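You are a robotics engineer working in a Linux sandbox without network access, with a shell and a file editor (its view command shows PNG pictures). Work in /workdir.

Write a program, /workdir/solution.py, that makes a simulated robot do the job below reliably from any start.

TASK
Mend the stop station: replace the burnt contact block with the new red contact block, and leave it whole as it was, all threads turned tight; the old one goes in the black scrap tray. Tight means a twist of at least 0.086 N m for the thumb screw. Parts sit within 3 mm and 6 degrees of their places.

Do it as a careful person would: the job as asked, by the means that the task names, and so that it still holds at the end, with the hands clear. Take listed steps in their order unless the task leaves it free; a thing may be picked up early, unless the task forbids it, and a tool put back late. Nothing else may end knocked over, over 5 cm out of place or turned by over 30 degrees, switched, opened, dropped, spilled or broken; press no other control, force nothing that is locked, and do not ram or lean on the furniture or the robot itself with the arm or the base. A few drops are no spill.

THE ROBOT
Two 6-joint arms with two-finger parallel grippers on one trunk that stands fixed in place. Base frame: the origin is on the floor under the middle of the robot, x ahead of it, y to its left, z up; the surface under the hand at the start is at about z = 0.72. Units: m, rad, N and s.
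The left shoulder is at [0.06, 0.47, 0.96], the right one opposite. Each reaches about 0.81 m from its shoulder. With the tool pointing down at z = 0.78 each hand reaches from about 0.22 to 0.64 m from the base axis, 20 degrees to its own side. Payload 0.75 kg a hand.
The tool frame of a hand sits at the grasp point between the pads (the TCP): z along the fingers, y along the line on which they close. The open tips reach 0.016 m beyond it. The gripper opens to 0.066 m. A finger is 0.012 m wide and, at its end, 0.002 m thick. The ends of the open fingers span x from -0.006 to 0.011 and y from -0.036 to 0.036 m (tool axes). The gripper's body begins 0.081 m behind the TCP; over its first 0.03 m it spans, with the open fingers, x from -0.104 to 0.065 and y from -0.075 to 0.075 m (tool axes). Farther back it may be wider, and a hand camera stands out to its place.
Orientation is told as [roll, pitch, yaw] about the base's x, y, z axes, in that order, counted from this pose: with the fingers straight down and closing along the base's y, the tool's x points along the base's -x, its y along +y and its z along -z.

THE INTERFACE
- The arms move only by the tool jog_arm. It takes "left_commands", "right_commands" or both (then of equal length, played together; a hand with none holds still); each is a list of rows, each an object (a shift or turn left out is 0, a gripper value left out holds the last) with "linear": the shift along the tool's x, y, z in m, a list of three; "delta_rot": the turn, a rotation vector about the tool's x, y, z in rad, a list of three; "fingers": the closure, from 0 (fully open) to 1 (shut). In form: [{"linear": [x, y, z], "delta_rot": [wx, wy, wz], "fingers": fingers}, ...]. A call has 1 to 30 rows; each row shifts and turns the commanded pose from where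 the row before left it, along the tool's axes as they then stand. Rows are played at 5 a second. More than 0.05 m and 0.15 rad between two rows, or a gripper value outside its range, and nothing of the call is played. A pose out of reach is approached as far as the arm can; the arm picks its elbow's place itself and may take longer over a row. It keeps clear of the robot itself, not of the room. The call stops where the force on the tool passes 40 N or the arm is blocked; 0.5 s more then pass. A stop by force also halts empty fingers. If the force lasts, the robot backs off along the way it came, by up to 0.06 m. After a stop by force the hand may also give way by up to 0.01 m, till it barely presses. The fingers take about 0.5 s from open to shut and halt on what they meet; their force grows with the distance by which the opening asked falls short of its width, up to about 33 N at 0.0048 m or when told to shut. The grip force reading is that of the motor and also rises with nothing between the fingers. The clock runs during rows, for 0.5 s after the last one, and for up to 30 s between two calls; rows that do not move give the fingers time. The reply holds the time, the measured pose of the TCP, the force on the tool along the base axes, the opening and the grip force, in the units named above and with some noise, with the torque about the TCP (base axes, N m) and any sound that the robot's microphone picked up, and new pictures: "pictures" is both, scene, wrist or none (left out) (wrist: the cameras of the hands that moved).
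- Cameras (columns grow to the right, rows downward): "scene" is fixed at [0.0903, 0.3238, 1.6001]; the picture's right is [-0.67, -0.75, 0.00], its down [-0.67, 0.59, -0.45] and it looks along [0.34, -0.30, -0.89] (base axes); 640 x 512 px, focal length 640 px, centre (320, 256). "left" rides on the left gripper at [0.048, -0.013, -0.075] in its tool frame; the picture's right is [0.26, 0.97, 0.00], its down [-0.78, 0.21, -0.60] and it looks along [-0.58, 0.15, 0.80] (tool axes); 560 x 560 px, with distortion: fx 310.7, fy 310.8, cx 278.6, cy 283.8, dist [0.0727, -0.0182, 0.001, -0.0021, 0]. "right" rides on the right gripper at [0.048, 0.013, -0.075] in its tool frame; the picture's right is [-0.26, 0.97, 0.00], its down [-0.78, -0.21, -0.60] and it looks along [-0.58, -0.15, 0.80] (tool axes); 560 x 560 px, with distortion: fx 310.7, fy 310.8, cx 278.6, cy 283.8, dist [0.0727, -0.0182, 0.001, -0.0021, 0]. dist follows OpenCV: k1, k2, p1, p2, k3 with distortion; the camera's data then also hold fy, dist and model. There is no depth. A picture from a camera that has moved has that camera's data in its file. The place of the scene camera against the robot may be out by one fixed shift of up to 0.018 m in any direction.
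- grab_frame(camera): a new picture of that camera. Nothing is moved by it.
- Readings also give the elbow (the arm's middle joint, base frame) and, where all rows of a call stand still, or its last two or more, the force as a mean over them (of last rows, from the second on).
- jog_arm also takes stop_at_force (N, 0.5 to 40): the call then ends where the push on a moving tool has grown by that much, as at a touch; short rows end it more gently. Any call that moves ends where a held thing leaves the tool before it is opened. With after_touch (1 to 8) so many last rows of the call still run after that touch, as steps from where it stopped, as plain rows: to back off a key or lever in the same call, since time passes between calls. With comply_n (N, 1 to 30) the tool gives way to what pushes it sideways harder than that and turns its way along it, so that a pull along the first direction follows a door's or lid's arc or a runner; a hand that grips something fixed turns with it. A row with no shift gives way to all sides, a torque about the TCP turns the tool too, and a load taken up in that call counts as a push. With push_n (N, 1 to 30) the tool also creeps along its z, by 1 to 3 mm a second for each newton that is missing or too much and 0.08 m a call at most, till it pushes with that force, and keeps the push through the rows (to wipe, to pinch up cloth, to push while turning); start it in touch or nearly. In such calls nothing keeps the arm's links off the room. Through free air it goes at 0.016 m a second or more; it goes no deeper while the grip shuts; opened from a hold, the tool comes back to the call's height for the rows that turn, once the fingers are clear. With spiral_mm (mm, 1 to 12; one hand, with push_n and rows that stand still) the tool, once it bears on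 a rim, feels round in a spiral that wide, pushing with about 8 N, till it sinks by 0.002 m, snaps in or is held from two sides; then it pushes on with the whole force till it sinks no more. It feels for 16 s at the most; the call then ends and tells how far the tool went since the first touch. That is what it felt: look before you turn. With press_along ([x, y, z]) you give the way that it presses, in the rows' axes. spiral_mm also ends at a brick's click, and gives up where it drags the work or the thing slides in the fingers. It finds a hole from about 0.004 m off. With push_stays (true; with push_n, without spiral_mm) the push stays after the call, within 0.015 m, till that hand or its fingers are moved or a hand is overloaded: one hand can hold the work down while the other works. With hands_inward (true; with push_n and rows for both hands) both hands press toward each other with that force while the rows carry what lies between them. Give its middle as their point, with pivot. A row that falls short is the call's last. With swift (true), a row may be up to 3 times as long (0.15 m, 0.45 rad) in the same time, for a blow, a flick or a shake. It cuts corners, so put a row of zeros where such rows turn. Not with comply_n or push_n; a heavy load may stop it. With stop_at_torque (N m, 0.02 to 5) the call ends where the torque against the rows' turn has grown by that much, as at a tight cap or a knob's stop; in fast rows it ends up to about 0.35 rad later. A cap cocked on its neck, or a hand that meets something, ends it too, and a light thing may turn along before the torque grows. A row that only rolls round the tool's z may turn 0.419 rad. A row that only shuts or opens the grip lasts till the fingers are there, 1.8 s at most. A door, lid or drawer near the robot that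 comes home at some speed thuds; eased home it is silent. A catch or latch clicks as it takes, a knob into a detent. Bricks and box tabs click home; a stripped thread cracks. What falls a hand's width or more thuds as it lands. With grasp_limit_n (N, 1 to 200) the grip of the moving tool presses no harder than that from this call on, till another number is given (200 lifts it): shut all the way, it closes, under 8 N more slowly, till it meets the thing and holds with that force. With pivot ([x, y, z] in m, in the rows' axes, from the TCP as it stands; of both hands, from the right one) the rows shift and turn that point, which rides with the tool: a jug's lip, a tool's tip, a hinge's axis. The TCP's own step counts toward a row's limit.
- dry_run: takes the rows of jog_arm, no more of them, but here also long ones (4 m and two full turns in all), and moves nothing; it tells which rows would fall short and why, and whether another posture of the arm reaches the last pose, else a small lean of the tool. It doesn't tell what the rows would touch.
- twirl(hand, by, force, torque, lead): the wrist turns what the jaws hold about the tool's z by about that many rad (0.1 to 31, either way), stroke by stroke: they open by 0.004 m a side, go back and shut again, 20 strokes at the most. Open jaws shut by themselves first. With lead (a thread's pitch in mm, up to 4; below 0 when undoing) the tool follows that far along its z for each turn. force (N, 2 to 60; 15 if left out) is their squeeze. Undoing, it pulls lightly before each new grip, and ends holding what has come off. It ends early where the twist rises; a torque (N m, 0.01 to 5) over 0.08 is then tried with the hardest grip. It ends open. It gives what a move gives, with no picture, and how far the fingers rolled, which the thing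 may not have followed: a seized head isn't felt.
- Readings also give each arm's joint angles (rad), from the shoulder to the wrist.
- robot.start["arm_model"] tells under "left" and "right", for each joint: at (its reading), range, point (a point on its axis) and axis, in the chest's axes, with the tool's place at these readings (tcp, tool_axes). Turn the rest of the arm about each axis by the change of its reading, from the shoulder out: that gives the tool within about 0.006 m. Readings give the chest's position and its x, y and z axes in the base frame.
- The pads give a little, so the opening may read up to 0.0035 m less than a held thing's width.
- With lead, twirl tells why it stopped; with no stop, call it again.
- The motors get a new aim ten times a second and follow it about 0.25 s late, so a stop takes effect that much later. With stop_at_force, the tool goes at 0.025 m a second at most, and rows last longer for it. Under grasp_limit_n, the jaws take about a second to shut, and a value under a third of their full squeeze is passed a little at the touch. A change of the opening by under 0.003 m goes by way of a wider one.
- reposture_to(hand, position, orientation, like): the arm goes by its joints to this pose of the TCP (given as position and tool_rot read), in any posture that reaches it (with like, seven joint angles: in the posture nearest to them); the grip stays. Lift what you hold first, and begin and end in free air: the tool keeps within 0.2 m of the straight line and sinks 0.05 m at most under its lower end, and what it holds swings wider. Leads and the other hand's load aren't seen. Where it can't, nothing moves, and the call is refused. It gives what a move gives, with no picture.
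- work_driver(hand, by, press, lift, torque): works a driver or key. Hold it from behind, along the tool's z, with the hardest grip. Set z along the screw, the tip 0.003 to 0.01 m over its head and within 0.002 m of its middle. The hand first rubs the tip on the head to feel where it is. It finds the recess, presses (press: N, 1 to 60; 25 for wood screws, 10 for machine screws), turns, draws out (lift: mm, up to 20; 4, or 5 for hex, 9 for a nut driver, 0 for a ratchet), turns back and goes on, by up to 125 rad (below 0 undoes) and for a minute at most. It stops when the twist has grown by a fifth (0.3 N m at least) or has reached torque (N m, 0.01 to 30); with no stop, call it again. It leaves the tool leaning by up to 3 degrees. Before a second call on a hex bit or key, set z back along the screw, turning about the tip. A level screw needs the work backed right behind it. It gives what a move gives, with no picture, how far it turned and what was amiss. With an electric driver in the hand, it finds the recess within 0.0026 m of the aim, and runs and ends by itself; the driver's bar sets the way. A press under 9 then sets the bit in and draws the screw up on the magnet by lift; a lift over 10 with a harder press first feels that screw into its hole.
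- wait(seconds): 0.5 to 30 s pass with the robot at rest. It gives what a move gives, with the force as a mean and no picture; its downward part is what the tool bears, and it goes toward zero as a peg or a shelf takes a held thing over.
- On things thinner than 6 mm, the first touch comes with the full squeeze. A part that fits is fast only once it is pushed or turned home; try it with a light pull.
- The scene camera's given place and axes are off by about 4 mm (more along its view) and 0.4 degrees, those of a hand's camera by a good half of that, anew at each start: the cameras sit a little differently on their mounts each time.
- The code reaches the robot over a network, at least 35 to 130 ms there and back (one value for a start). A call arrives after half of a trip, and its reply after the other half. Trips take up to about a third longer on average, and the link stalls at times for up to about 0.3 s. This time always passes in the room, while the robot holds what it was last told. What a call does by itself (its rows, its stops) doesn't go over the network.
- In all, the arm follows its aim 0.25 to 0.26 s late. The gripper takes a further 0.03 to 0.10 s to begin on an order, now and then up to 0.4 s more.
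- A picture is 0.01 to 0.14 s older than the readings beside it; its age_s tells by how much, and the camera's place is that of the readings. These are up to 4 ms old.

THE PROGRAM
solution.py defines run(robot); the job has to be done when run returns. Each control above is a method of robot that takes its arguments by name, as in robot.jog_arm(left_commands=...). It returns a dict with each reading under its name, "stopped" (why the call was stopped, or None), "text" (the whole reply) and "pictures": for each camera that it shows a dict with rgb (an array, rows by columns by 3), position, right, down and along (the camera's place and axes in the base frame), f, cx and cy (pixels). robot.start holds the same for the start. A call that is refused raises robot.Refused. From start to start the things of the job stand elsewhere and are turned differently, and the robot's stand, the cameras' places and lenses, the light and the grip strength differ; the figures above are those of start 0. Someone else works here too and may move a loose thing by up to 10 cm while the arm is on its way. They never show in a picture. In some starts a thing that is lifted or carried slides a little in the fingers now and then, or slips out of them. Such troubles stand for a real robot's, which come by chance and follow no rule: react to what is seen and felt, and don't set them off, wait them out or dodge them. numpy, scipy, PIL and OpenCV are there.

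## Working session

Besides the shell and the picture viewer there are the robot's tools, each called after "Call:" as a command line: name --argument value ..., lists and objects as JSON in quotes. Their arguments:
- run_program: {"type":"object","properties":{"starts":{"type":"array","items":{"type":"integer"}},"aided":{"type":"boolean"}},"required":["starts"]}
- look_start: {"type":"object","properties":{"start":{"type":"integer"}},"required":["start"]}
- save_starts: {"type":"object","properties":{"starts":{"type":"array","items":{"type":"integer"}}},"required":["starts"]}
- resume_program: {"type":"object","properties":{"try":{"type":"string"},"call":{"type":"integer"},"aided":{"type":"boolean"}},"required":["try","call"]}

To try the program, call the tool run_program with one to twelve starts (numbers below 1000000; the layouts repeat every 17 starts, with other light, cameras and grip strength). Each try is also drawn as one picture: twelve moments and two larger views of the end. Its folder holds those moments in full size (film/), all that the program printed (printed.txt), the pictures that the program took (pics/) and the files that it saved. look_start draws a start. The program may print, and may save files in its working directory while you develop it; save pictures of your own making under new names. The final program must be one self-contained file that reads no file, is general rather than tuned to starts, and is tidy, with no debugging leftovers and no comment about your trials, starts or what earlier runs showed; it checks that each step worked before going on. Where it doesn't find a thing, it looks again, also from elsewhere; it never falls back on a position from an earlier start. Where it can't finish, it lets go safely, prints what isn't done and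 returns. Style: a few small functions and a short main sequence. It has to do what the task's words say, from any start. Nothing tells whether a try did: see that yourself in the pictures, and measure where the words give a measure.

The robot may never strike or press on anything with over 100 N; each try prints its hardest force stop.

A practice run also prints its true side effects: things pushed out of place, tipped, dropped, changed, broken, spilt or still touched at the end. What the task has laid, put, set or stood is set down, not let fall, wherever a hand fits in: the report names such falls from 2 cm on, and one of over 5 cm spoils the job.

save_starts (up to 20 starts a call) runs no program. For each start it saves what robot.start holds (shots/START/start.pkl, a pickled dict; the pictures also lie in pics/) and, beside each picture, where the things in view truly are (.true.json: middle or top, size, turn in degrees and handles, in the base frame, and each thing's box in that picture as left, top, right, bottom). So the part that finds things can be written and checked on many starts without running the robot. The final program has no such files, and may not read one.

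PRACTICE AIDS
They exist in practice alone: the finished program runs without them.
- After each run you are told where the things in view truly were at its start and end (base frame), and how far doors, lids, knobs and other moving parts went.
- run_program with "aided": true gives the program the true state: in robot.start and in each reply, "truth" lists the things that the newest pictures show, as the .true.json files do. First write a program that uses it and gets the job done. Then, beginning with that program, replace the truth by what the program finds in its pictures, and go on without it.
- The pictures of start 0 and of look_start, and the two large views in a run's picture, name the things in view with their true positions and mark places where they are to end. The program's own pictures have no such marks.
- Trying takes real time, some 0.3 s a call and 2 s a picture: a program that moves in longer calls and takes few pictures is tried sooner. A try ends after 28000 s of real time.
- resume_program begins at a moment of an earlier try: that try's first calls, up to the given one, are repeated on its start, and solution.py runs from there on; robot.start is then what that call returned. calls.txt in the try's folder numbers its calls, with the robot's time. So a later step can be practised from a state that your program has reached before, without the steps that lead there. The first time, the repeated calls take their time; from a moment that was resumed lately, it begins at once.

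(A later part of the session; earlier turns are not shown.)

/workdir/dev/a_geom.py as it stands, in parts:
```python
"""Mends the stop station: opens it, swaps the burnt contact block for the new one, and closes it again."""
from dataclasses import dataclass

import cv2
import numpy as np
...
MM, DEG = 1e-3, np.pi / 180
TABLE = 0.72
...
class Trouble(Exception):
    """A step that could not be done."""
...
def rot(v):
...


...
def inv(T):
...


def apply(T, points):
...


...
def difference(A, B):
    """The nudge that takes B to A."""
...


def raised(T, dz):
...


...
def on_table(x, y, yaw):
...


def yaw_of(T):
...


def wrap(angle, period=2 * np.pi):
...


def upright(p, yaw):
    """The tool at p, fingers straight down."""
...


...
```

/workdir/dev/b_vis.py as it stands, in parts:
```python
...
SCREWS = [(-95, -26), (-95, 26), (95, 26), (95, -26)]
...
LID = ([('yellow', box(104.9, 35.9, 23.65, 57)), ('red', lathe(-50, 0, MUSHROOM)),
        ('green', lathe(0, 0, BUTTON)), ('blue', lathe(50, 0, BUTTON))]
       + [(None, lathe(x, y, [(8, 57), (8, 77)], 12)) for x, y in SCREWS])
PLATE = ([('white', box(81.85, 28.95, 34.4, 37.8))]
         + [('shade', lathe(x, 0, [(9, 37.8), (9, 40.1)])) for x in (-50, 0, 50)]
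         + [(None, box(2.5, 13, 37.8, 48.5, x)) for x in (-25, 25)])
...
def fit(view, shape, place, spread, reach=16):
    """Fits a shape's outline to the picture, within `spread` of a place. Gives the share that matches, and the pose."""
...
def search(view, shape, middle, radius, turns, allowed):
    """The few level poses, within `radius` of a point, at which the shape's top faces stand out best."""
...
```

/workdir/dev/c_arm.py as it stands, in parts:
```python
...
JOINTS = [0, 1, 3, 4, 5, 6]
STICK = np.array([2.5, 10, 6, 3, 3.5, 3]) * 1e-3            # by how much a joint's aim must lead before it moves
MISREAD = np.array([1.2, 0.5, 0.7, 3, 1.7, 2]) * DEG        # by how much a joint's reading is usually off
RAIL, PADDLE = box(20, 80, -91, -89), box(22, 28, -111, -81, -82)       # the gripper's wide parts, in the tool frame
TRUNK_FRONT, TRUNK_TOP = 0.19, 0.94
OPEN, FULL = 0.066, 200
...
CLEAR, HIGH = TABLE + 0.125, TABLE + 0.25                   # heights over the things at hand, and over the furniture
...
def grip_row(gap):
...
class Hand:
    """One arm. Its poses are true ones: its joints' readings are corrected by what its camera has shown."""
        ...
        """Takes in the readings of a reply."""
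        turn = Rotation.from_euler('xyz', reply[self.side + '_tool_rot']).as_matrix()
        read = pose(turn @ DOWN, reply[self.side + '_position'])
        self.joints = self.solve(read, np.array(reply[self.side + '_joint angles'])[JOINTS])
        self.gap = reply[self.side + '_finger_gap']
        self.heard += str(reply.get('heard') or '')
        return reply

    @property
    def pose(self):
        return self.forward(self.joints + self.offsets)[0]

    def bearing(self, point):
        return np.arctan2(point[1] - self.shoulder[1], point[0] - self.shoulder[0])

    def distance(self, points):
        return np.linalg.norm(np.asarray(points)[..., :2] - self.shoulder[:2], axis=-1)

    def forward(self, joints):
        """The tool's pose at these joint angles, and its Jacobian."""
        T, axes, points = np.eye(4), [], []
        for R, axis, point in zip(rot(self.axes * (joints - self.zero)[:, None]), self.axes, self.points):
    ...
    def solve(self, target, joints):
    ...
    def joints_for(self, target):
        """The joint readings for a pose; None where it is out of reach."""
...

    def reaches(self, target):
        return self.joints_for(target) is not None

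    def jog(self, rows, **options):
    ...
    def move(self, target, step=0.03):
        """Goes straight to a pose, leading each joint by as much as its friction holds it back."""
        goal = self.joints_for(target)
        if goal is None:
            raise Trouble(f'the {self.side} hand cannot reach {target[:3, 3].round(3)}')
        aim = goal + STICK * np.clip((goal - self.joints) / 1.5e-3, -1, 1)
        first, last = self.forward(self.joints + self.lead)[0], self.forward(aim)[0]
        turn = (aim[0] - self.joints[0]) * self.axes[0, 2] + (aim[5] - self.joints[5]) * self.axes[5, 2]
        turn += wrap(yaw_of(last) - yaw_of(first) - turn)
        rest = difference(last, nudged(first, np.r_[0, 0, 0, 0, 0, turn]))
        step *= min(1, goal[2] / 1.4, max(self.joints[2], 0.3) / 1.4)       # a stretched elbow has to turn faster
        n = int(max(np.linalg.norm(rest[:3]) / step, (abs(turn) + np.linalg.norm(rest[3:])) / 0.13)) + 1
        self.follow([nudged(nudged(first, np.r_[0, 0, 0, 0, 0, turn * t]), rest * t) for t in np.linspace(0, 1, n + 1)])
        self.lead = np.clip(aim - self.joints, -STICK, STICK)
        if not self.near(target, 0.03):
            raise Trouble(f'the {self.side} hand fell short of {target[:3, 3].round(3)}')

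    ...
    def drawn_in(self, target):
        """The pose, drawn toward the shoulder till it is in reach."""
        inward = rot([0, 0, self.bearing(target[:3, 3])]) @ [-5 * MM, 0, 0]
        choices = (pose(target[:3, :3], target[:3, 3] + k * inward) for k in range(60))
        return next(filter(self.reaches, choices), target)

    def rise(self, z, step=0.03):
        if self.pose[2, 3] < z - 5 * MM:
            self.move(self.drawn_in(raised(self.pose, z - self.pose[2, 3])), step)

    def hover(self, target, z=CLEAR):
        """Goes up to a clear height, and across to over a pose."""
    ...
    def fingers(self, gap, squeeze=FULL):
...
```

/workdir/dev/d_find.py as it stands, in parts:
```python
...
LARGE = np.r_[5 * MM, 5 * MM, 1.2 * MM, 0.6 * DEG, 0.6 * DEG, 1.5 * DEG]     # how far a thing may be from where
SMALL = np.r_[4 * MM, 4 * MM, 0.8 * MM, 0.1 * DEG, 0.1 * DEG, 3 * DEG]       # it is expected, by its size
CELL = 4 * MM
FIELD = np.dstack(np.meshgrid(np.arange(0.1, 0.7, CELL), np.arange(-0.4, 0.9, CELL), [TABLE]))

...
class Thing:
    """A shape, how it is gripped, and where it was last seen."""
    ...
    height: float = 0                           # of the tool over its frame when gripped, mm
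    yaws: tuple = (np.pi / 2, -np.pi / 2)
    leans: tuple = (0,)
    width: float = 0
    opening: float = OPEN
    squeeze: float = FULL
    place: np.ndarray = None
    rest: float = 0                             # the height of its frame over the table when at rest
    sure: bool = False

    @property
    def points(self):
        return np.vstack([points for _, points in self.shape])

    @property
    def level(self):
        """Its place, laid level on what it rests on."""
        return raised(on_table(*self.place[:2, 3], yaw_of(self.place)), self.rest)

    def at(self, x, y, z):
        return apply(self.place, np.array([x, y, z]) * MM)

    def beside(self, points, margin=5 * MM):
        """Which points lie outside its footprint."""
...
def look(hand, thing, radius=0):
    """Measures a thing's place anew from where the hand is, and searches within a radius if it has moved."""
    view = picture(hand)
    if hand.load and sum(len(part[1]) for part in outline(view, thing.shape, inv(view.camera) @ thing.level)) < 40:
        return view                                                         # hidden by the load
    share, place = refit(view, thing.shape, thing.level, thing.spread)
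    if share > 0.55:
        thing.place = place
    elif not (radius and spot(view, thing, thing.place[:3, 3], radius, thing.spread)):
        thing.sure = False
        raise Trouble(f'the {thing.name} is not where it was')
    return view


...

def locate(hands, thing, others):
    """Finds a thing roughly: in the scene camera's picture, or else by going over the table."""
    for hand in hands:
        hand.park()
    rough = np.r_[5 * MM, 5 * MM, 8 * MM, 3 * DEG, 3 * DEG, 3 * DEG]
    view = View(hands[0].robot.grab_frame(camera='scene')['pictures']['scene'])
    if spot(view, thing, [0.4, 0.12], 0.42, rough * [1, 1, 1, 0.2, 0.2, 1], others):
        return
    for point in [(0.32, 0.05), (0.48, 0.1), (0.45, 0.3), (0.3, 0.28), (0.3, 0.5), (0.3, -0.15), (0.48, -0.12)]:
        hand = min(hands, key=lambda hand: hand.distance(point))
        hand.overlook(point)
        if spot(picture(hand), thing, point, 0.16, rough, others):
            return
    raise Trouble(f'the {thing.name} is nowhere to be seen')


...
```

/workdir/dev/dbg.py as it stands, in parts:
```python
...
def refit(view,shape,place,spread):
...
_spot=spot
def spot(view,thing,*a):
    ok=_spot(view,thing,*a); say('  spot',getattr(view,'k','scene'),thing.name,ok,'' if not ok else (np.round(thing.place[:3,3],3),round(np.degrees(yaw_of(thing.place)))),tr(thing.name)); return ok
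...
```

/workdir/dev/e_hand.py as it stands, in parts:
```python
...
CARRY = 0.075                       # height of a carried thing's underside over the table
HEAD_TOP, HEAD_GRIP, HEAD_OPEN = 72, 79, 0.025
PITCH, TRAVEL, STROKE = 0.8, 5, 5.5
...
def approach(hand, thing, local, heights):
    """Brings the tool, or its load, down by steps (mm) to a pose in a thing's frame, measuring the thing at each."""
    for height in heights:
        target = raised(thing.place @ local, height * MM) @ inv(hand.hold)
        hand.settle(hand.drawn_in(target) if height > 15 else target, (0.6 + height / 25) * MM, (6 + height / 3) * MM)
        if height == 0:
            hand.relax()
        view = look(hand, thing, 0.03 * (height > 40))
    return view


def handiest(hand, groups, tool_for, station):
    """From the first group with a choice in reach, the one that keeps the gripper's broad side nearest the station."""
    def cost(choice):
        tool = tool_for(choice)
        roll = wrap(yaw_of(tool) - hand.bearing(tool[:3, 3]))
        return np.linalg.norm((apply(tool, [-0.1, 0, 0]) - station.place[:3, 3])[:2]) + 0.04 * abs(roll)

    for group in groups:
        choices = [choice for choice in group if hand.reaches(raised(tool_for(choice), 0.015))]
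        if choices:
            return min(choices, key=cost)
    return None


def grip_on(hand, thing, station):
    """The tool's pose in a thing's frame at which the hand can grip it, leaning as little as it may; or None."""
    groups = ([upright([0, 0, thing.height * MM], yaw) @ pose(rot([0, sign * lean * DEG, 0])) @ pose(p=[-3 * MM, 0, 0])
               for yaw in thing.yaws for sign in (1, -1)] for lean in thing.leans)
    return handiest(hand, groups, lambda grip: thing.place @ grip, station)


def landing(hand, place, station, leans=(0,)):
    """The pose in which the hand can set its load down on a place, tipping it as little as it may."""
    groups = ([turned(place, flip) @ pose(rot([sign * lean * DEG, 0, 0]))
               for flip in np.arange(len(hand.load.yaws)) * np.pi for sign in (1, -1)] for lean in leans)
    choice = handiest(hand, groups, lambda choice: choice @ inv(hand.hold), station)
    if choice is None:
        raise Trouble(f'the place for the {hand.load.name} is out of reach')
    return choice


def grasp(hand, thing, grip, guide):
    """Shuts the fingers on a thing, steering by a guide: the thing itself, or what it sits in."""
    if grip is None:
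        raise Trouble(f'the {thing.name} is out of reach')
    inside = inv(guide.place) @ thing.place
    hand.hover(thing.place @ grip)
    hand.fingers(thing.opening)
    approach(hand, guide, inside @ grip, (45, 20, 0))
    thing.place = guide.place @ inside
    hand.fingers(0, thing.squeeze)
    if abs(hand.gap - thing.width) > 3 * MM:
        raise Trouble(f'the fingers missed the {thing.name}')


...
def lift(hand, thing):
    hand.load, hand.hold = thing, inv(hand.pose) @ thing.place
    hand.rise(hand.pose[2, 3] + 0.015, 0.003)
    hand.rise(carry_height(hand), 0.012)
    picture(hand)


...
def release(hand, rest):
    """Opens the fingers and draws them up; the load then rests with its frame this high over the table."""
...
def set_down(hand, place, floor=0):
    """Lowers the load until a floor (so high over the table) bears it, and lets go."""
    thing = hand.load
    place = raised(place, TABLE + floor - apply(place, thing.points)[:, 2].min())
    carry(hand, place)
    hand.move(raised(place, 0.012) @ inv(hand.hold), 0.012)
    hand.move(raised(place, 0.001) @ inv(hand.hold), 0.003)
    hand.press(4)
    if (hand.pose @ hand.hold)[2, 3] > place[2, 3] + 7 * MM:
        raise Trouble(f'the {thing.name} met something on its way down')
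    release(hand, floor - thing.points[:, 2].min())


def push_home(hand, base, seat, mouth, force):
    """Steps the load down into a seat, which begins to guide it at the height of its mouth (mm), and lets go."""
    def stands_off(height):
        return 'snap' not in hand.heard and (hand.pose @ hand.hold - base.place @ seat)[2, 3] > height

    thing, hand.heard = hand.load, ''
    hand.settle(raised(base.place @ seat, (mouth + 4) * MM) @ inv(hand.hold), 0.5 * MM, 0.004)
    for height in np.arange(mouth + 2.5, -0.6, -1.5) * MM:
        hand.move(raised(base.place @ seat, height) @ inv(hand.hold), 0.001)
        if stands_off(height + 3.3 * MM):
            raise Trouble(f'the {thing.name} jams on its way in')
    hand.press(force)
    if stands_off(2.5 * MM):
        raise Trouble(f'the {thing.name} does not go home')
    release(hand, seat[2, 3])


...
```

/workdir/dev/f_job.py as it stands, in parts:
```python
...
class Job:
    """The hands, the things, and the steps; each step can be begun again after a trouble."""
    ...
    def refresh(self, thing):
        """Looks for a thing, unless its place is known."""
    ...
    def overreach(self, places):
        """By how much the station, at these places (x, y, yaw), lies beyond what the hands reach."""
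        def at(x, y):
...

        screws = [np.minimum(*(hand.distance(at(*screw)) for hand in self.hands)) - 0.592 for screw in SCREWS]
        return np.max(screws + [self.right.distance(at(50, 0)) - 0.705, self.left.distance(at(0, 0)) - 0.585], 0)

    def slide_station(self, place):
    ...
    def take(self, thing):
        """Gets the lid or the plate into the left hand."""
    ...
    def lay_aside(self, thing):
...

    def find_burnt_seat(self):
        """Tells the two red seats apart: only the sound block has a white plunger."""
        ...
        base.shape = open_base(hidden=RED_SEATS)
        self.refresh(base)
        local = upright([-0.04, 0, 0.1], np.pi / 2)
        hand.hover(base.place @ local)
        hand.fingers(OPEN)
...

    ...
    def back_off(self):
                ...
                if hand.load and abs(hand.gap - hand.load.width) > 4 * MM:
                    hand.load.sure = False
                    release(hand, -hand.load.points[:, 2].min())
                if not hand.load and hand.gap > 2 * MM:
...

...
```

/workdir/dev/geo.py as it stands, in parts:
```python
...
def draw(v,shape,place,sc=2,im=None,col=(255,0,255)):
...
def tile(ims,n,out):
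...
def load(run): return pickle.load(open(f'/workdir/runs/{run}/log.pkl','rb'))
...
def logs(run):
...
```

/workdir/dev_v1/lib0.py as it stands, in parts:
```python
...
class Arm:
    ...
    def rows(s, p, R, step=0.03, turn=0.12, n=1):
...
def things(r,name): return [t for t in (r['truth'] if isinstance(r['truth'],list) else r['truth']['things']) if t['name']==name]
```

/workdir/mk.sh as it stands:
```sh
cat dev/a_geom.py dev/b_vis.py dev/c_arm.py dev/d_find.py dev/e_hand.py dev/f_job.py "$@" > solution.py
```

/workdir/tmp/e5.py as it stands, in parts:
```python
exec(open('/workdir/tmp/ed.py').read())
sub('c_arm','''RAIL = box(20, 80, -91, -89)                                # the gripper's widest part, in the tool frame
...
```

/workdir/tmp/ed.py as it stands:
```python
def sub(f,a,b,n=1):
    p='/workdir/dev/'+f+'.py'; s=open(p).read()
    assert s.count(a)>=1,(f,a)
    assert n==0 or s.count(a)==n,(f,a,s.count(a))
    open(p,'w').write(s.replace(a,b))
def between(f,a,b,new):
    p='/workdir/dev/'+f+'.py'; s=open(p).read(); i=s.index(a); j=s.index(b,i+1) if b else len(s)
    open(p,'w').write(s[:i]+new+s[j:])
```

View /workdir/runs/030_start36/film.png

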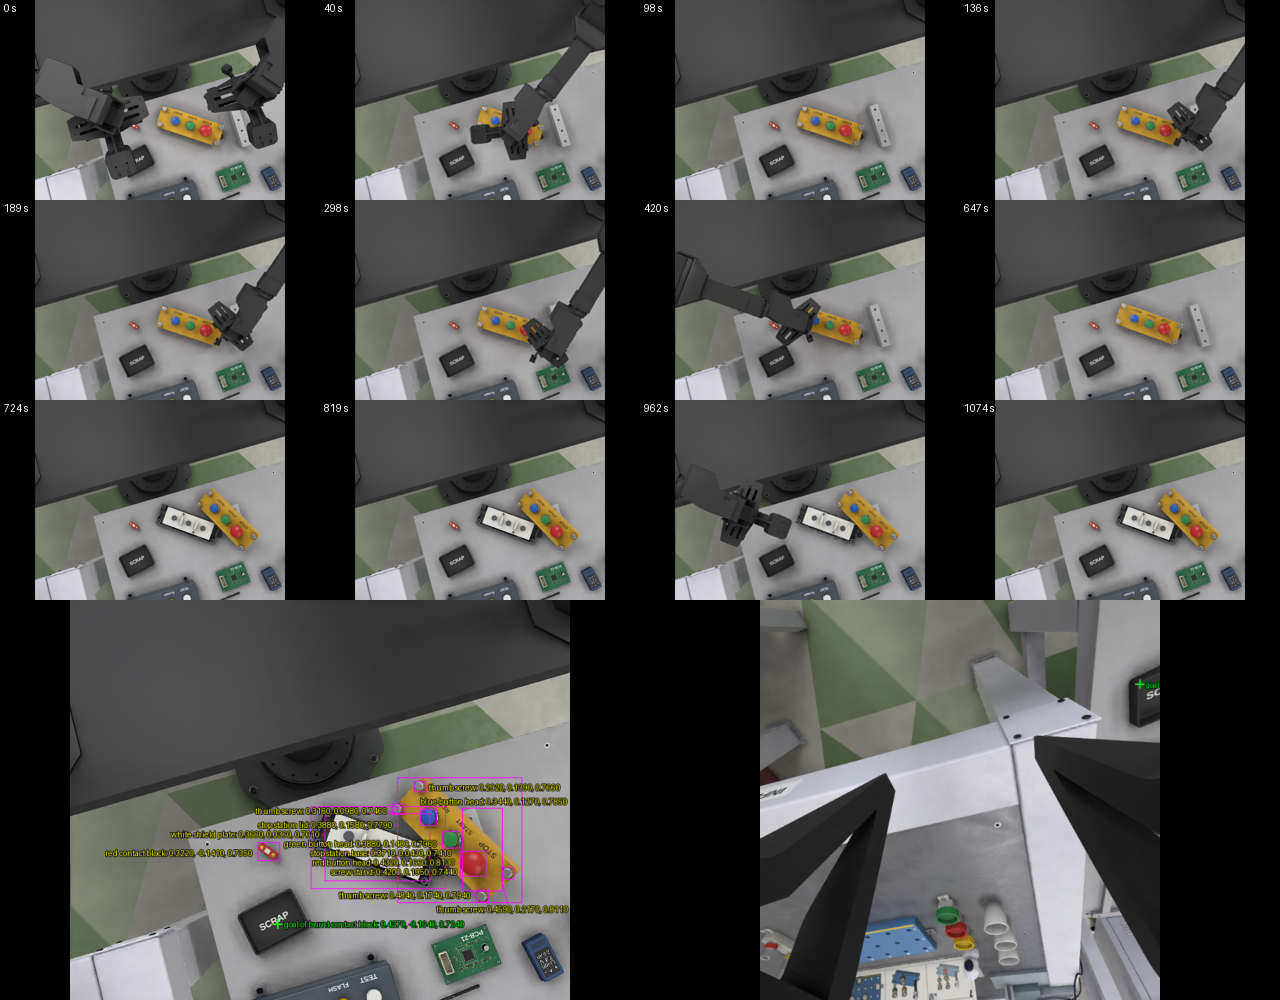

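```bash
cd /workdir; cp -r dev dev_v2; cat > tmp/e1.py <<'E'
exec(open('/workdir/tmp/ed.py').read())
sub('c_arm',"STICK = np.array([2.5, 10, 6, 3, 3.5, 3]) * 1e-3            # by how much a joint's aim must lead before it moves",
 "STICK = np.array([2.5, 29, 7, 2.6, 2.8, 2.8]) * 1e-3        # by how much a joint's aim must lead before it moves")
sub('c_arm',"TRUNK_FRONT, TRUNK_TOP = 0.19, 0.94","TRUNK_FRONT, TRUNK_TOP = 0.19, 0.875")
sub('c_arm',"""        aim = goal + STICK * np.clip((goal - self.joints) / 1.5e-3, -1, 1)
""","""        stick = STICK * [1, self.distance(apply(target, [0, 0, -0.12])), 1, 1, 1, 1]    # the shoulder's grows with reach
        aim = goal + stick * np.clip((goal - self.joints) / 1.5e-3, -1, 1)
""")
sub('c_arm',"np.clip(aim - self.joints, -STICK, STICK)","np.clip(aim - self.joints, -stick, stick)")
sub('c_arm','''    def reaches(self, target):
        return self.joints_for(target) is not None
''','''    def reaches(self, target, bend=0):
        """Whether a pose is in reach with the elbow bent at least so far."""
        joints = self.joints_for(target)
        return joints is not None and joints[2] > bend
''')
between('e_hand','def handiest','def grip_on','''def handiest(hand, groups, tool_for, station):
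    """From the first group with a choice in reach, the one that keeps the gripper's broad side nearest the station."""
    def cost(choice):
        tool = tool_for(choice)
        roll = wrap(yaw_of(tool) - hand.bearing(tool[:3, 3]))
        return np.linalg.norm((apply(tool, [-0.1, 0, 0]) - station.place[:3, 3])[:2]) + 0.04 * abs(roll)

    for bend, group in product((0.65, 0.4), groups):
        choices = [choice for choice in group if hand.reaches(tool_for(choice), bend)]
        if choices:
            return min(choices, key=cost)
    return None


''')
sub('a_geom',"from dataclasses import dataclass\n","from dataclasses import dataclass\nfrom itertools import product\n")
sub('e_hand','''    for height in np.arange(mouth + 2.5, -0.6, -1.5) * MM:
        hand.move(raised(base.place @ seat, height) @ inv(hand.hold), 0.001)
        if stands_off(height + 3.3 * MM):
            raise Trouble(f'the {thing.name} jams on its way in')
''','''    for height in np.arange(mouth + 2.5, -0.6, -1.5) * MM:
        for _ in range(4):
            hand.move(raised(base.place @ seat, height) @ inv(hand.hold), 0.001)
            if not stands_off(height + 2.5 * MM):
                break
        else:
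            raise Trouble(f'the {thing.name} jams on its way in')
''')
sub('f_job','''        screws = [np.minimum(*(hand.distance(at(*screw)) for hand in self.hands)) - 0.592 for screw in SCREWS]
        return np.max(screws + [self.right.distance(at(50, 0)) - 0.705, self.left.distance(at(0, 0)) - 0.585], 0)
''','''        far = [np.minimum(*(hand.distance(at(*screw)) for hand in self.hands)) - 0.592 for screw in SCREWS]
        near = [TRUNK_FRONT + 0.085 - at(*screw)[:, 0] for screw in SCREWS]
        return np.max([*far, *near, self.right.distance(at(50, 0)) - 0.705, self.left.distance(at(0, 0)) - 0.58], 0)
''')
E
python3 tmp/e1.py; cat > tmp/q6.py <<'E'
exec(open('/workdir/dev/geo.py').read())
class R: start=load('030_start148')['start']
h=Hand(R,'left'); print(h.limits)
for z in(.749,.764,.776,.795,.81,.845):
    print(z,[ (d,None if (j:=h.joints_for(upright([.06+d*.6,.47-d*.8,z],0))) is None else round(j[2],2)) for d in(.55,.56,.57,.58,.585,.59,.595,.6,.605)])
for lean in (10,20,25,30):
    print(lean,[ (d,None if (j:=h.joints_for(upright([.06+d*.6,.47-d*.8,.749],-.927)@pose(rot([0,-lean*DEG,0])))) is None else round(j[2],2)) for d in(.6,.62,.64,.66,.67,.68,.69,.7)])
E
python3 tmp/q6.py; grep -h "held" runs/02[5-9]*/log.txt runs/030*/log.txt | grep -v kept | awk '{print}' | sed 's/\[/ /; s/\]/ /' | awk '{n=0; m=0; for(i=1;i<=NF;i++) if($i=="gap"){for(j=i-6;j<i;j++){v=$j<0?-$j:$j; if(v>m)m=v}}; if(m>2.2) print}' | cut -c1-150 | head -20
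```

```text
[[-3.0043  3.0043]
 [-1.7901  1.1967]
 [ 0.2849  2.8567]
 [-1.6     1.6   ]
 [ 0.25    2.1491]
 [-3.0043  3.0043]]
0.749 [(0.55, np.float64(1.06)), (0.56, np.float64(0.98)), (0.57, np.float64(0.89)), (0.58, np.float64(0.78)), (0.585, np.float64(0.72)), (0.59, np.float64(0.65)), (0.595, None), (0.6, None), (0.605, None)]
0.764 [(0.55, np.float64(1.06)), (0.56, np.float64(0.98)), (0.57, np.float64(0.89)), (0.58, np.float64(0.78)), (0.585, np.float64(0.72)), (0.59, np.float64(0.66)), (0.595, np.float64(0.58)), (0.6, None), (0.605, None)]
0.776 [(0.55, np.float64(1.06)), (0.56, np.float64(0.98)), (0.57, np.float64(0.89)), (0.58, np.float64(0.78)), (0.585, np.float64(0.72)), (0.59, np.float64(0.65)), (0.595, np.float64(0.57)), (0.6, None), (0.605, None)]
0.795 [(0.55, np.float64(1.05)), (0.56, np.float64(0.97)), (0.57, np.float64(0.88)), (0.58, np.float64(0.77)), (0.585, np.float64(0.71)), (0.59, np.float64(0.64)), (0.595, np.float64(0.56)), (0.6, np.float64(0.45)), (0.605, None)]
0.81 [(0.55, np.float64(1.04)), (0.56, np.float64(0.96)), (0.57, np.float64(0.87)), (0.58, np.float64(0.76)), (0.585, np.float64(0.7)), (0.59, np.float64(0.62)), (0.595, np.float64(0.54)), (0.6, np.float64(0.42)), (0.605, None)]
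0.845 [(0.55, np.float64(1.01)), (0.56, np.float64(0.92)), (0.57, np.float64(0.82)), (0.58, np.float64(0.71)), (0.585, np.float64(0.64)), (0.59, np.float64(0.56)), (0.595, np.float64(0.45)), (0.6, None), (0.605, None)]
10 [(0.6, np.float64(0.93)), (0.62, np.float64(0.72)), (0.64, None), (0.66, None), (0.67, None), (0.68, None), (0.69, None), (0.7, None)]
20 [(0.6, np.float64(1.19)), (0.62, np.float64(1.04)), (0.64, np.float64(0.87)), (0.66, None), (0.67, None), (0.68, None), (0.69, None), (0.7, None)]
25 [(0.6, np.float64(1.3)), (0.62, np.float64(1.16)), (0.64, np.float64(1.01)), (0.66, np.float64(0.82)), (0.67, np.float64(0.7)), (0.68, None), (0.69, None), (0.7, None)]
30 [(0.6, np.float64(1.39)), (0.62, np.float64(1.26)), (0.64, np.float64(1.13)), (0.66, np.float64(0.97)), (0.67, np.float64(0.87)), (0.68, np.float64(0.77)), (0.69, None), (0.7, None)]
 788.1   held 78 l burnt block 0.76  -0.6 -0.1 -0.6  0.2 -2.9 -0.6  gap 12.5 true [0.381, 0.252, 0.807] -111.0 tilt 1
 899.4   held 91 l new block 0.64   0.2  1.3  0.4  2.9 -0.6 -0.3  gap 12.8 true [0.324, 0.174, 0.739] -91.0 tilt 0
 908.8   held 92 l new block 0.76  -2.5 -1.4 -0.1 -3.3  4.8  0.7  gap 12.8 true [0.323, 0.174, 0.739] -90.0 tilt 0
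 921.9   held 95 l new block 0.67  0.  1.3 0.1 2.7 0.1 0.4  gap 12.8 true [0.323, 0.174, 0.739] -90.0 tilt 0
 941.0   held 96 l new block 0.57  -0.4 -1.3  0.6 -2.6  0.1 -0.1  gap 12.8 true [0.324, 0.174, 0.739] -90.0 tilt 0
 968.5   held 100 l new block 0.61   0.1 -2.   0.3 -4.1 -0.3  0.1  gap 12.8 true [0.322, 0.174, 0.739] -90.0 tilt 0
 988.1   held 101 l new block 0.70  -2.7 -0.8  2.6 -0.7  3.   0.6  gap 12.8 true [0.323, 0.174, 0.739] -90.0 tilt 0
1073.6   held 107 l new block 0.68   4.9  1.  -4.8  2.3 -6.2 -1.2  gap 12.9 true [0.425, 0.136, 0.799] -127.0 tilt 27
1241.5   held 119 l new block 0.71   0.1  0.2 -2.8  0.6 -0.8  0.1  gap 12.8 true [0.425, 0.136, 0.799] -127.0 tilt 27
 732.0   held 75 l burnt block 0.88  -0.4 -0.4 -0.3 -0.1 -2.7 -0.5  gap 12.8 true [0.457, -0.035, 0.807] -141.0 tilt 21
1034.3   held 107 l lid 0.80  -2.3 -3.2  1.2  2.8 -2.4 -0.3  gap 29.5 true [0.477, 0.047, 0.814] -103.0 tilt 4
 651.4   held 65 l plate 1.00  -0.5 -0.9  2.5  0.1 -0.4 -0.   gap 55.3 true [0.331, -0.003, 0.801] -93.0 tilt 1
 934.3   held 97 l plate 1.00   0.8 -0.1  5.7  0.5  0.6  0.1  gap 55.0 true [0.421, 0.174, 0.806] -147.0 tilt 0
 839.5   held 79 r burnt block 1.00  -0.2 -0.7 -0.8  0.8 -2.3  0.3  gap 12.6 true [0.294, -0.016, 0.812] -149.0 tilt 0
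 771.1   held 75 l burnt block 0.91   0.9 -0.6  2.3  0.3 -1.5  1.1  gap 12.8 true [0.508, -0.023, 0.809] -138.0 tilt 23
 812.3   held 80 l new block 1.00   0.2  2.5 -0.6 -0.4 -0.1 -0.   gap 12.9 true [0.469, 0.154, 0.809] 115.0 tilt 0
 820.1   held 81 l new block 0.92   0.6  0.4  3.2 -1.   1.  -0.6  gap 12.9 true [0.378, 0.193, 0.781] -92.0 tilt 1
 820.0   held 81 l new block 0.88   0.4 -1.9  0.9  3.6 -0.3  0.1  gap 12.6 true [0.399, 0.194, 0.782] -112.0 tilt 1
 824.4   held 82 l new block 0.94   0.   1.3  0.2 -2.6  0.2  0.2  gap 12.6 true [0.397, 0.196, 0.758] -111.0 tilt 2
 880.9   held 87 l plate 1.00  -0.3 -1.5  5.1  0.3 -0.7 -0.4  gap 55.1 true [0.439, 0.564, 0.797] -156.0 tilt 1
```

```bash
cd /workdir; cat > tmp/e2.py <<'E'
exec(open('/workdir/tmp/ed.py').read())
between('c_arm','    def reaches(self','    def jog','''    def reaches(self, target):
        return self.joints_for(target) is not None

    def farther(self, target, by):
        """A pose moved straight away from the shoulder."""
        return pose(p=rot([0, 0, self.bearing(target[:3, 3])]) @ [by, 0, 0]) @ target

''')
between('c_arm','        inward = rot([0, 0, self.bearing(target','    def rise','''        return next(filter(self.reaches, (self.farther(target, -5 * MM * k) for k in range(60))), target)

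''')
sub('e_hand','''    for bend, group in product((0.65, 0.4), groups):
        choices = [choice for choice in group if hand.reaches(tool_for(choice), bend)]
''','''    for spare, group in product((8 * MM, 1 * MM), groups):
        choices = [choice for choice in group if hand.reaches(hand.farther(tool_for(choice), spare))]
''')
# fallen things
sub('d_find','''CELL = 4 * MM
''','''LOOSE = np.repeat([6 * MM, 4 * DEG], 3)                                      # or after a fall
CELL = 4 * MM
''')
sub('d_find','''    sure: bool = False
''','''    sure: bool = False
    fallen: bool = False                        # it may then lie askew
''')
sub('d_find','''    def at(self, x, y, z):''','''    @property
    def expected(self):
        """Where it should be, and how far from there it may be."""
        return (self.place, LOOSE) if self.fallen else (self.level, self.spread)

    def at(self, x, y, z):''')
sub('d_find',"share, place = refit(view, thing.shape, thing.level, thing.spread)","share, place = refit(view, thing.shape, *thing.expected)")
between('d_find','def spot(','def locate','''def tipped(thing, place):
    """Poses in which a fallen thing may lean on something while it looks much as it would at a level place."""
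    middle = pose(p=thing.shape[0][1].mean(0))
    for flip, roll, pitch in product(np.arange(0, thing.period, np.pi), (0, 0.4, -0.4), (0, 0.25, -0.25)):
        yield place @ middle @ pose(rot([roll, pitch, 0]) @ rot([0, 0, flip])) @ inv(middle)


def spot(view, thing, middle, radius, spread, others=()):
    """Looks for a thing round a point in one view, but not on the other things. True if it is there."""
    def candidates(shape, height):
        turns = np.arange(0, thing.period, 15 * DEG) + (0 if thing.place is None else yaw_of(thing.place)) - np.pi / 2
        return search(view, shape, np.r_[middle[:2], TABLE + height], radius, turns,
                      lambda grid: np.all([other.beside(grid) for other in others], 0))

    fits = [(0, None) if thing.place is None else fit(view, thing.shape, thing.expected[0], spread)]
    if fits[0][0] < 0.8:
        fits += [refit(view, thing.shape, place, spread * [2, 2, 1, 1, 1, 4])
                 for place in candidates(thing.shape, thing.rest)]
    if thing.fallen and max(share for share, _ in fits) < 0.8:
        fits += [fit(view, thing.shape, tilted, 3 * LOOSE, 24)
                 for place in candidates(thing.shape[:1], thing.rest + 0.025) for tilted in tipped(thing, place)]
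    share, place = max(fits, key=lambda found: found[0])
    if share > 0.68:
        thing.place = place
    return share > 0.68


''')
sub('e_hand',"        target = raised(thing.place @ local, height * MM) @ inv(hand.hold)\n","        target = thing.place @ raised(local, height * MM) @ inv(hand.hold)\n")
sub('e_hand',"    hand.hover(thing.place @ grip)\n","    above = thing.place @ raised(grip, 0.05)\n    hand.hover(above, max(above[2, 3], CLEAR))\n")
sub('e_hand',"    hand.load, hand.hold = thing, inv(hand.pose) @ thing.place\n","    hand.load, hand.hold, thing.fallen = thing, inv(hand.pose) @ thing.place, False\n")
sub('f_job',"                    hand.load.sure = False\n","                    hand.load.sure, hand.load.fallen = False, True\n")
E
python3 tmp/e2.py; cat > tmp/q7.py <<'E'
exec(open('/workdir/dev/geo.py').read())
V=logs('030_start36'); ims=[]
for k in (61,62,63):
    v=V[k]; lid=Thing('lid', LID, LARGE, period=2 * np.pi); lid.place=on_table(.39,.18,-150*DEG); lid.rest=-.0236; lid.fallen=True
    t=time.time(); ok=spot(v,lid,lid.place[:3,3],.15,LARGE); print(k,ok,apply(lid.place,[0,0,.044]),np.degrees(yaw_of(lid.place)),np.degrees(np.arccos(lid.place[2,2])),fit(v,LID,lid.place,LOOSE)[0],time.time()-t)
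    ims.append(draw(v,LID,lid.place,1))
tile(ims,3,'tmp/m.png')
E
OMP_NUM_THREADS=1 python3 tmp/q7.py
```

```text
61 True [0.3909 0.157  0.7793] -147.20569964328098 28.899438843537204 0.930587435234966 11.483555316925049
62 False [0.39  0.18  0.764] -150.0 0.0 0.06780993538575043 9.741138935089111
63 True [0.3907 0.1562 0.7808] -148.38374571548354 26.87786609992846 0.8951021207895385 11.125727415084839
```

View /workdir/tmp/m.png

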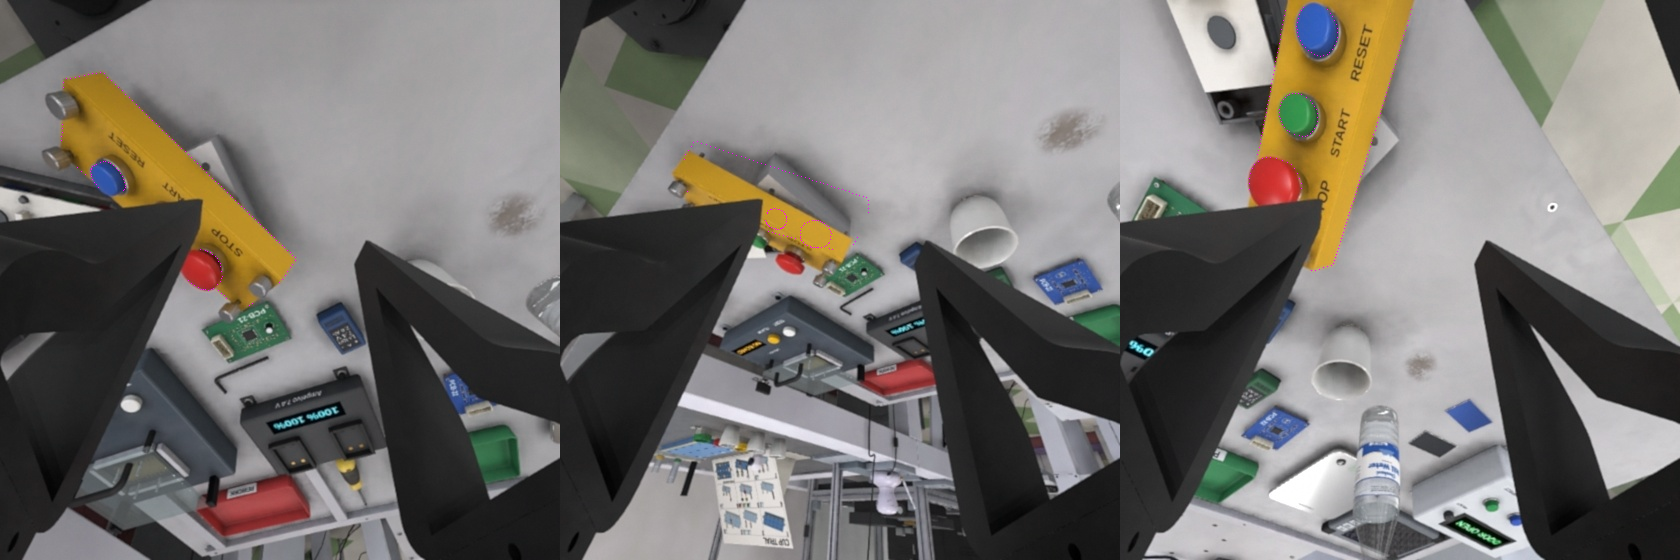

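```bash
cd /workdir; cat >> dev/dbg.py <<'E'
DROPS={}; STOP=99
_play=Hand.play
def _pl(self,rows,**k):
    far=np.linalg.norm(np.sum([r.get('linear',[0,0,0]) for r in rows],0)[:2])
    key=self.load and (self.load.name,NOW['step'])
    if key in DROPS and DROPS[key] and far>.1 and len(rows)>6:
        n=max(1,min(int(len(rows)*DROPS[key].pop(0)),len(rows)-3)); rows=[dict(r) for r in rows[:n+2]]
        rows[n].update(grip_row(self.load.width+.008)); _play(self,rows); self.fingers(0); self.lead=np.zeros(6)
        raise Trouble('INJECTED drop of '+self.load.name)
    return _play(self,rows,**k)
Hand.play=_pl
_i2=Job.insist
def _i3(self,step,*a): return NOW.get('k',-1)+1<STOP and _i2(self,step,*a)
Job.insist=_i3
E
cat > tmp/call.sh <<'E'
# usage: call.sh run step -> call number at which the step begins
t=$(grep " STEP $2 " /workdir/runs/$1/log.txt | awk '{print $1}'); awk -v t=$t '$2<=t+0.05{n=$1} END{print n}' /workdir/runs/$1/calls.txt
E
sh tmp/call.sh 030_start36 8
cat > tmp/opt.py <<'E'
RESUME=('030_start36',8); STOP=16
DROPS={('plate','lay_aside'):[.45],('burnt block','scrap_burnt'):[.55],('new block','fit_new'):[.35],('plate','fit_plate'):[.8],('lid','fit_lid'):[.7]}
E
sh mk.sh dev/dbg.py tmp/opt.py
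```

```text
338
```

Call:
resume_program --try "030_start36" --call 338 --aided true

```text
start 36: the program ran to its end; ended at 824 s after 101 calls; force stops 0; side effects: none; picture: runs/034_start36/film.png
truly, at the start (base frame, m): stop station base middle [0.38, 0.043, 0.741], turned -125.0 degrees; stop station lid middle [0.375, 0.035, 0.764], turned -125.0 degrees; red contact block middle [0.322, -0.141, 0.735], turned 130.0 degrees; red button head middle [0.403, 0.077, 0.789], turned -125.0 degrees; green button head middle [0.375, 0.035, 0.784], turned -125.0 degrees; blue button head middle [0.347, -0.006, 0.784], turned -125.0 degrees; thumb screw middle [0.408, 0.128, 0.762], turned -125.0 degrees; thumb screw middle [0.45, 0.099, 0.762], turned -125.0 degrees; thumb screw middle [0.3, -0.028, 0.762], turned -125.0 degrees; thumb screw middle [0.342, -0.058, 0.762], turned -125.0 degrees; black scrap tray top [0.437, -0.164, 0.724], turned 101.0 degrees; screw stand middle [0.42, 0.195, 0.744], turned -90.0 degrees; black scrap tray middle [0.437, -0.164, 0.732], turned 101.0 degrees; circuit board middle [0.58, 0.13, 0.729], turned -86.0 degrees; flash button middle [0.592, -0.09, 0.772], slid to -0.0 (shut 0.0, open 0.004); test button middle [0.592, -0.04, 0.772], slid to -0.0 (shut 0.0, open 0.004)
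truly, at the end (base frame, m): stop station base middle [0.372, 0.041, 0.741], turned -126.0 degrees; white shield plate middle [0.34, 0.237, 0.737], turned -149.0 degrees; stop station lid middle [0.367, 0.369, 0.742], turned -127.0 degrees; red contact block middle [0.322, -0.141, 0.735], turned 130.0 degrees; red contact block middle [0.386, 0.061, 0.739], turned -126.0 degrees; green contact block middle [0.366, 0.032, 0.739], turned -126.0 degrees; blue contact block middle [0.337, -0.006, 0.739], turned -126.0 degrees; red button head middle [0.397, 0.409, 0.767], turned -127.0 degrees; green button head middle [0.367, 0.369, 0.762], turned -127.0 degrees; blue button head middle [0.338, 0.329, 0.762], turned -127.0 degrees; thumb screw middle [0.403, 0.461, 0.75], turned -144.0 degrees; thumb screw middle [0.445, 0.43, 0.75], turned -133.0 degrees; thumb screw middle [0.29, 0.308, 0.75], turned -127.0 degrees; thumb screw middle [0.332, 0.277, 0.75], turned -133.0 degrees; burnt contact block middle [0.406, 0.088, 0.739], turned -126.0 degrees; black scrap tray top [0.437, -0.164, 0.724], turned 101.0 degrees
truly, parts that move: flash button slides from 0 (shut) to 4 (open) mm: -0 at the start, -0 to -0 on the way, -0 at the end; test button slides from 0 (shut) to 4 (open) mm: -0 at the start, -0 to -0 on the way, -0 at the end; tester lid clamp turns from 0 (shut) to 90 (open) degrees: 90 at the start, 90 to 90 on the way, 90 at the end; tester lid turns from 0 (shut) to 100 (open) degrees: -0 at the start, -0 to -0 on the way, -0 at the end
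Trouble: the left hand was stopped in row 19 (left hand): the held thing left the tool; the commanded pose is now the measured one
Trouble: INJECTED drop of plate
Trouble: the plate is out of reach
Trouble: the plate is out of reach
Trouble: the plate is out of reach
Trouble: the plate is out of reach
Not done: take the plate off; find the burnt block; pull the burnt block; put the burnt block in the tray; fit the new block; put the plate back; put the lid back; tighten a screw; tighten a screw; tighten a screw; tighten a screw; slide the station back
```

```bash
cd /workdir; cat runs/034*/log.txt | grep -v "  move" | cut -c1-170 | head -120
```

```text
 652.8 STEP 8 lay_aside ['lid'] real 637 cpu 2
 665.7   look 0 l lid 0.90 [ 0.4 -0.8  1.2  0.6 -0.1  0.1] at [0.37  0.031 0.721] -125 true [0.368, 0.033, 0.764] -126.0 tilt 0 screw -5
 669.1   look 1 l lid 0.90 [-0.2 -0.1 -0.3  0.   0.   0.1] at [0.369 0.031 0.72 ] -125 true [0.368, 0.033, 0.764] -126.0 tilt 0 screw -5
 676.5   look 2 l lid 0.88 [ 0.1 -0.3  0.1 -0.  -0.   0. ] at [0.37  0.031 0.72 ] -125 true [0.367, 0.033, 0.764] -126.0 tilt 0 screw -5
 677.8   grasp left lid gap 29.5 off [ 0.5  0.2 -0.3  0.  -0.  -0.3] lean 0
 683.3   held 3 l lid 0.84 [-0.2  0.  -0.2  0.2 -0.1  0. ] gap 29.5 true [0.367, 0.034, 0.818] -126.0 tilt 1 screw -5
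 683.3   cheapest lid [0.412 0.316] -170 cost 0.295 of 4892
 688.2     ! left  stopped in row 19 (left hand): the held thing left the tool; the commanded pose is now the measured one
 688.2 TROUBLE the left hand was stopped in row 19 (left hand): the held thing left the tool; the commanded pose is now the measured one
 701.0   spot 4 lid True (array([0.392, 0.179, 0.74 ]), -151) true [0.389, 0.158, 0.779] -158.0 tilt 30 screw -16
 719.9   look 5 l lid 0.92 [-0.8  0.1  0.6 -0.1 -0.8 -0.3] at [0.391 0.179 0.741] -151 true [0.389, 0.158, 0.779] -158.0 tilt 30 screw 3
 724.1   look 6 l lid 0.92 [-0.   0.1 -0.3  0.1  0.1  0. ] at [0.391 0.179 0.74 ] -151 true [0.389, 0.158, 0.779] -158.0 tilt 30 screw 3
 732.0   look 7 l lid 0.87 [ 0.3  0.   0.1  0.   0.  -0.1] at [0.392 0.179 0.74 ] -151 true [0.389, 0.158, 0.779] -158.0 tilt 30 screw 3
 733.2   grasp left lid gap 29.3 off [ 0.5 -0.6  0.6 -0.1 -0.2 -0.2] lean 0
 738.6   held 8 l lid 0.82 [-0.2 -0.2  0.1 -0.2 -0.1  0. ] gap 29.3 true [0.388, 0.158, 0.852] -159.0 tilt 30 screw -7
 738.6   cheapest lid [0.368 0.368] -125 cost 0.337 of 4188
 750.9   press left 4 [ 1.  -0.2 -1.   0.  -0.2  0. ] [-8.8, 1.0, 16.7] z -22.8
 754.5   look 9 l lid 0.90 [-0.3  0.8  0.3  0.4  0.1 -0.1] at [0.37  0.368 0.698] -125 true [0.368, 0.369, 0.742] -126.0 tilt 0 screw -7
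 754.5 STEP 9 lay_aside ['plate'] real 770 cpu 17
 765.2   look 10 l plate 1.00 [ 0.1  0.3  0.9 -0.2  0.5  0.1] at [0.37  0.031 0.721] -125 true [0.368, 0.033, 0.761] -126.0 tilt 0
 769.5   look 11 l plate 1.00 [ 0.4 -0.2  0.1  0.  -0.1 -0. ] at [0.37  0.031 0.721] -125 true [0.368, 0.033, 0.761] -126.0 tilt 0
 778.7   look 12 l plate 0.97 [-0.1  0.2 -0.4 -0.   0.1 -0.1] at [0.37  0.031 0.721] -125 true [0.368, 0.033, 0.761] -126.0 tilt 0
 780.0   grasp left plate gap 55.2 off [-0.  -0.3  0.2  0.2  0.2  0.1] lean 0
 784.9   held 13 l plate 0.91 kept gap 55.2 true [0.369, 0.031, 0.804] -126.0 tilt 0
 784.9   cheapest plate [0.344 0.52 ] -125 cost 0.490 of 1724
 790.7 TROUBLE INJECTED drop of plate
 799.9   spot 14 plate True (array([0.35 , 0.222, 0.7  ]), -148) true [0.34, 0.237, 0.737] -149.0 tilt 21
 799.9 TROUBLE the plate is out of reach
 810.2 TROUBLE the plate is out of reach
 814.1 TROUBLE the plate is out of reach
 818.0 TROUBLE the plate is out of reach
 818.0 STEP 10 leave [] real 831 cpu 24
 823.6 END real 835 cpu 24
```

```bash
cd /workdir; cat > tmp/q8.py <<'E'
exec(open('/workdir/dev/geo.py').read())
d=load('034_start36'); V=logs('034_start36')
class R: start=d['start']
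s=dict(d['states'])[10]; h=Hand(R,'left'); h.offsets=s['hands'][0]['offsets']; P=s['things']['plate']['place']; print(P)
T=P@upright([0,0,.056],np.pi/2)@pose(p=[-.003,0,0]); print(T,h.joints_for(T))
b=h.bearing(T[:3,3]); q=h.solve(T,np.array([b*h.axes[0,2],.5,1.4,0,1.2,wrap(yaw_of(T)-b)*np.sign(h.axes[5,2])])); print(q,apply(T,RAIL))
print(grip_on(h,Thing(**s['things']['plate']),Thing(**s['things']['base'])))
tile([draw(V[14],PLATE,P,2)],1,'tmp/m.png')
E
OMP_NUM_THREADS=1 python3 tmp/q8.py
```

```text
[[-0.8501  0.4912 -0.19    0.3498]
 [-0.5266 -0.7886  0.3174  0.2217]
 [ 0.0061  0.3699  0.9291  0.6996]
 [ 0.      0.      0.      1.    ]]
[[-0.4912  0.8501  0.19    0.3406]
 [ 0.7886  0.5266 -0.3174  0.2371]
 [-0.3699 -0.0061 -0.9291  0.7528]
 [ 0.      0.      0.      1.    ]] None
[ 0.6096  0.4071  2.3135  1.1243  0.1683 -1.4981] [[0.2652 0.2081 0.8452]
 [0.2655 0.2074 0.8433]
 [0.4012 0.2923 0.8442]
 [0.4016 0.2917 0.8424]
 [0.2455 0.2396 0.8304]
 [0.2459 0.239  0.8285]
 [0.3815 0.3239 0.8294]
 [0.3819 0.3232 0.8276]]
None
```

View /workdir/tmp/m.png

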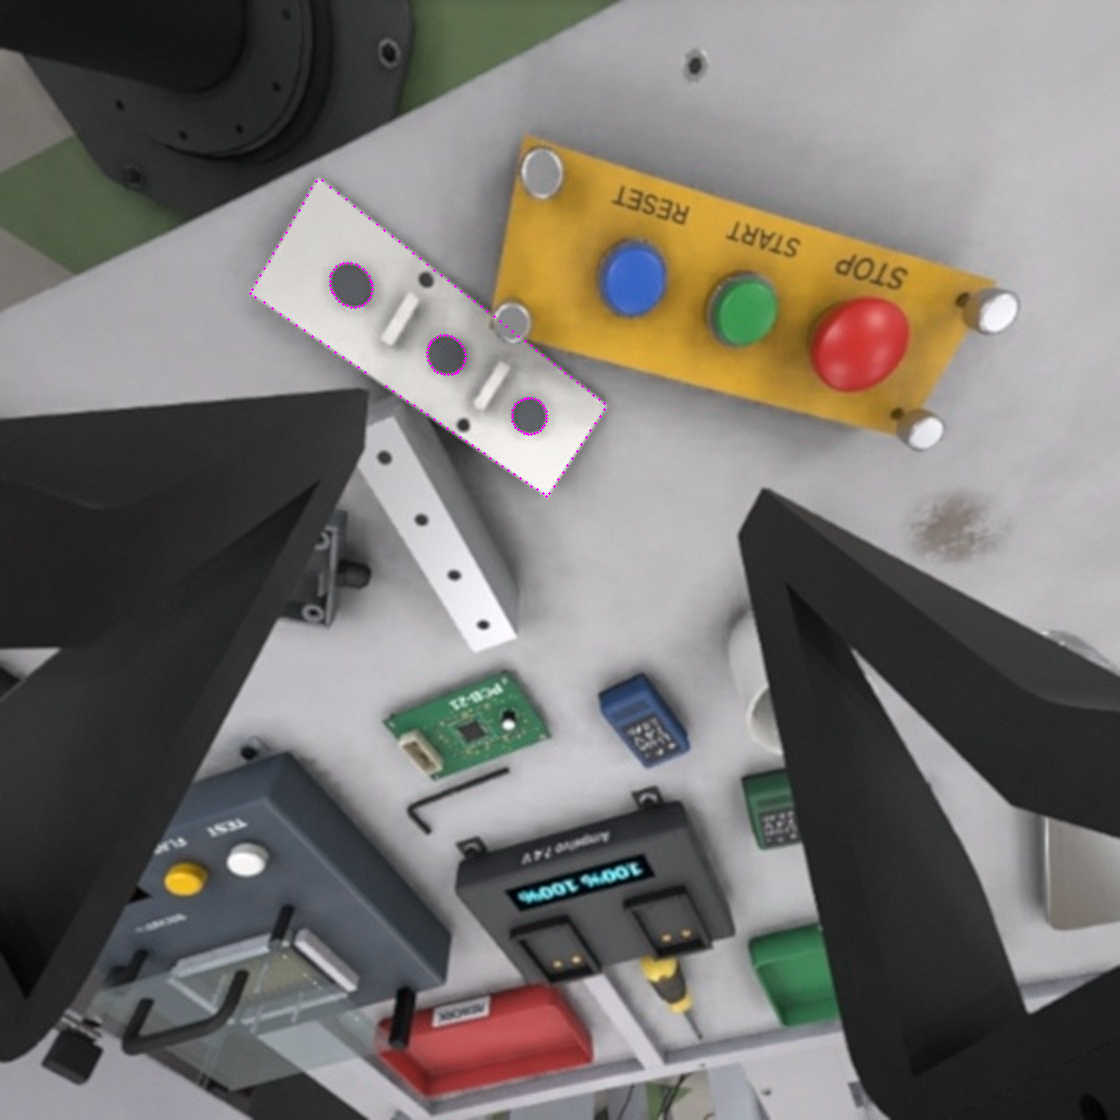

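```bash
cd /workdir; cat > tmp/e3.py <<'E'
exec(open('/workdir/tmp/ed.py').read())
between('e_hand','def grip_on','def landing','''def grip_on(hand, thing, station):
    """The tool's pose in a thing's frame at which the hand can grip it, as squarely as it may; or None."""
    def grip(yaw, lean, righted):
        tilt = rot(righted * difference(inv(thing.place) @ thing.level, np.eye(4))[3:])
        return pose(tilt, [0, 0, thing.height * MM]) @ upright([0, 0, 0], yaw) @ pose(rot([0, lean * DEG, 0])) @ OFF_PAD

    groups = ([grip(yaw, sign * lean, righted) for yaw in thing.yaws for sign in (1, -1)]
              for lean in thing.leans for righted in (0, 0.35, 0.7, 1)[:4 if thing.fallen else 1])
    return handiest(hand, groups, lambda grip: thing.place @ grip, station)


''')
sub('e_hand',"HEAD_TOP, HEAD_GRIP","OFF_PAD = pose(p=[-3 * MM, 0, 0])   # from the middle of the pads to the tool's frame\nHEAD_TOP, HEAD_GRIP")
sub('e_hand',"    hand.load, hand.hold, thing.fallen = thing, inv(hand.pose) @ thing.place, False\n","    hand.load, hand.hold = thing, inv(hand.pose) @ thing.place\n")
sub('e_hand',"    release(hand, floor - thing.points[:, 2].min())\n","    release(hand, floor - thing.points[:, 2].min())\n    thing.fallen = False\n")
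sub('f_job','''    def find_burnt_seat(self):''','''    def take_back(self, thing):
        """Gets the lid or the plate squarely into the left hand; after a fall it is first laid flat."""
        self.refresh(self.base)
        if thing.fallen:
            self.lay_aside(thing)
        self.take(thing)

    def find_burnt_seat(self):''')
sub('f_job','''        self.refresh(base)
        self.take(self.plate)
''','''        self.take_back(self.plate)
''')
sub('f_job','''        self.refresh(base)
        self.take(self.lid)
''','''        self.take_back(self.lid)
''')
E
python3 tmp/e3.py; sh mk.sh dev/dbg.py tmp/opt.py
```

```text
(no output)
```

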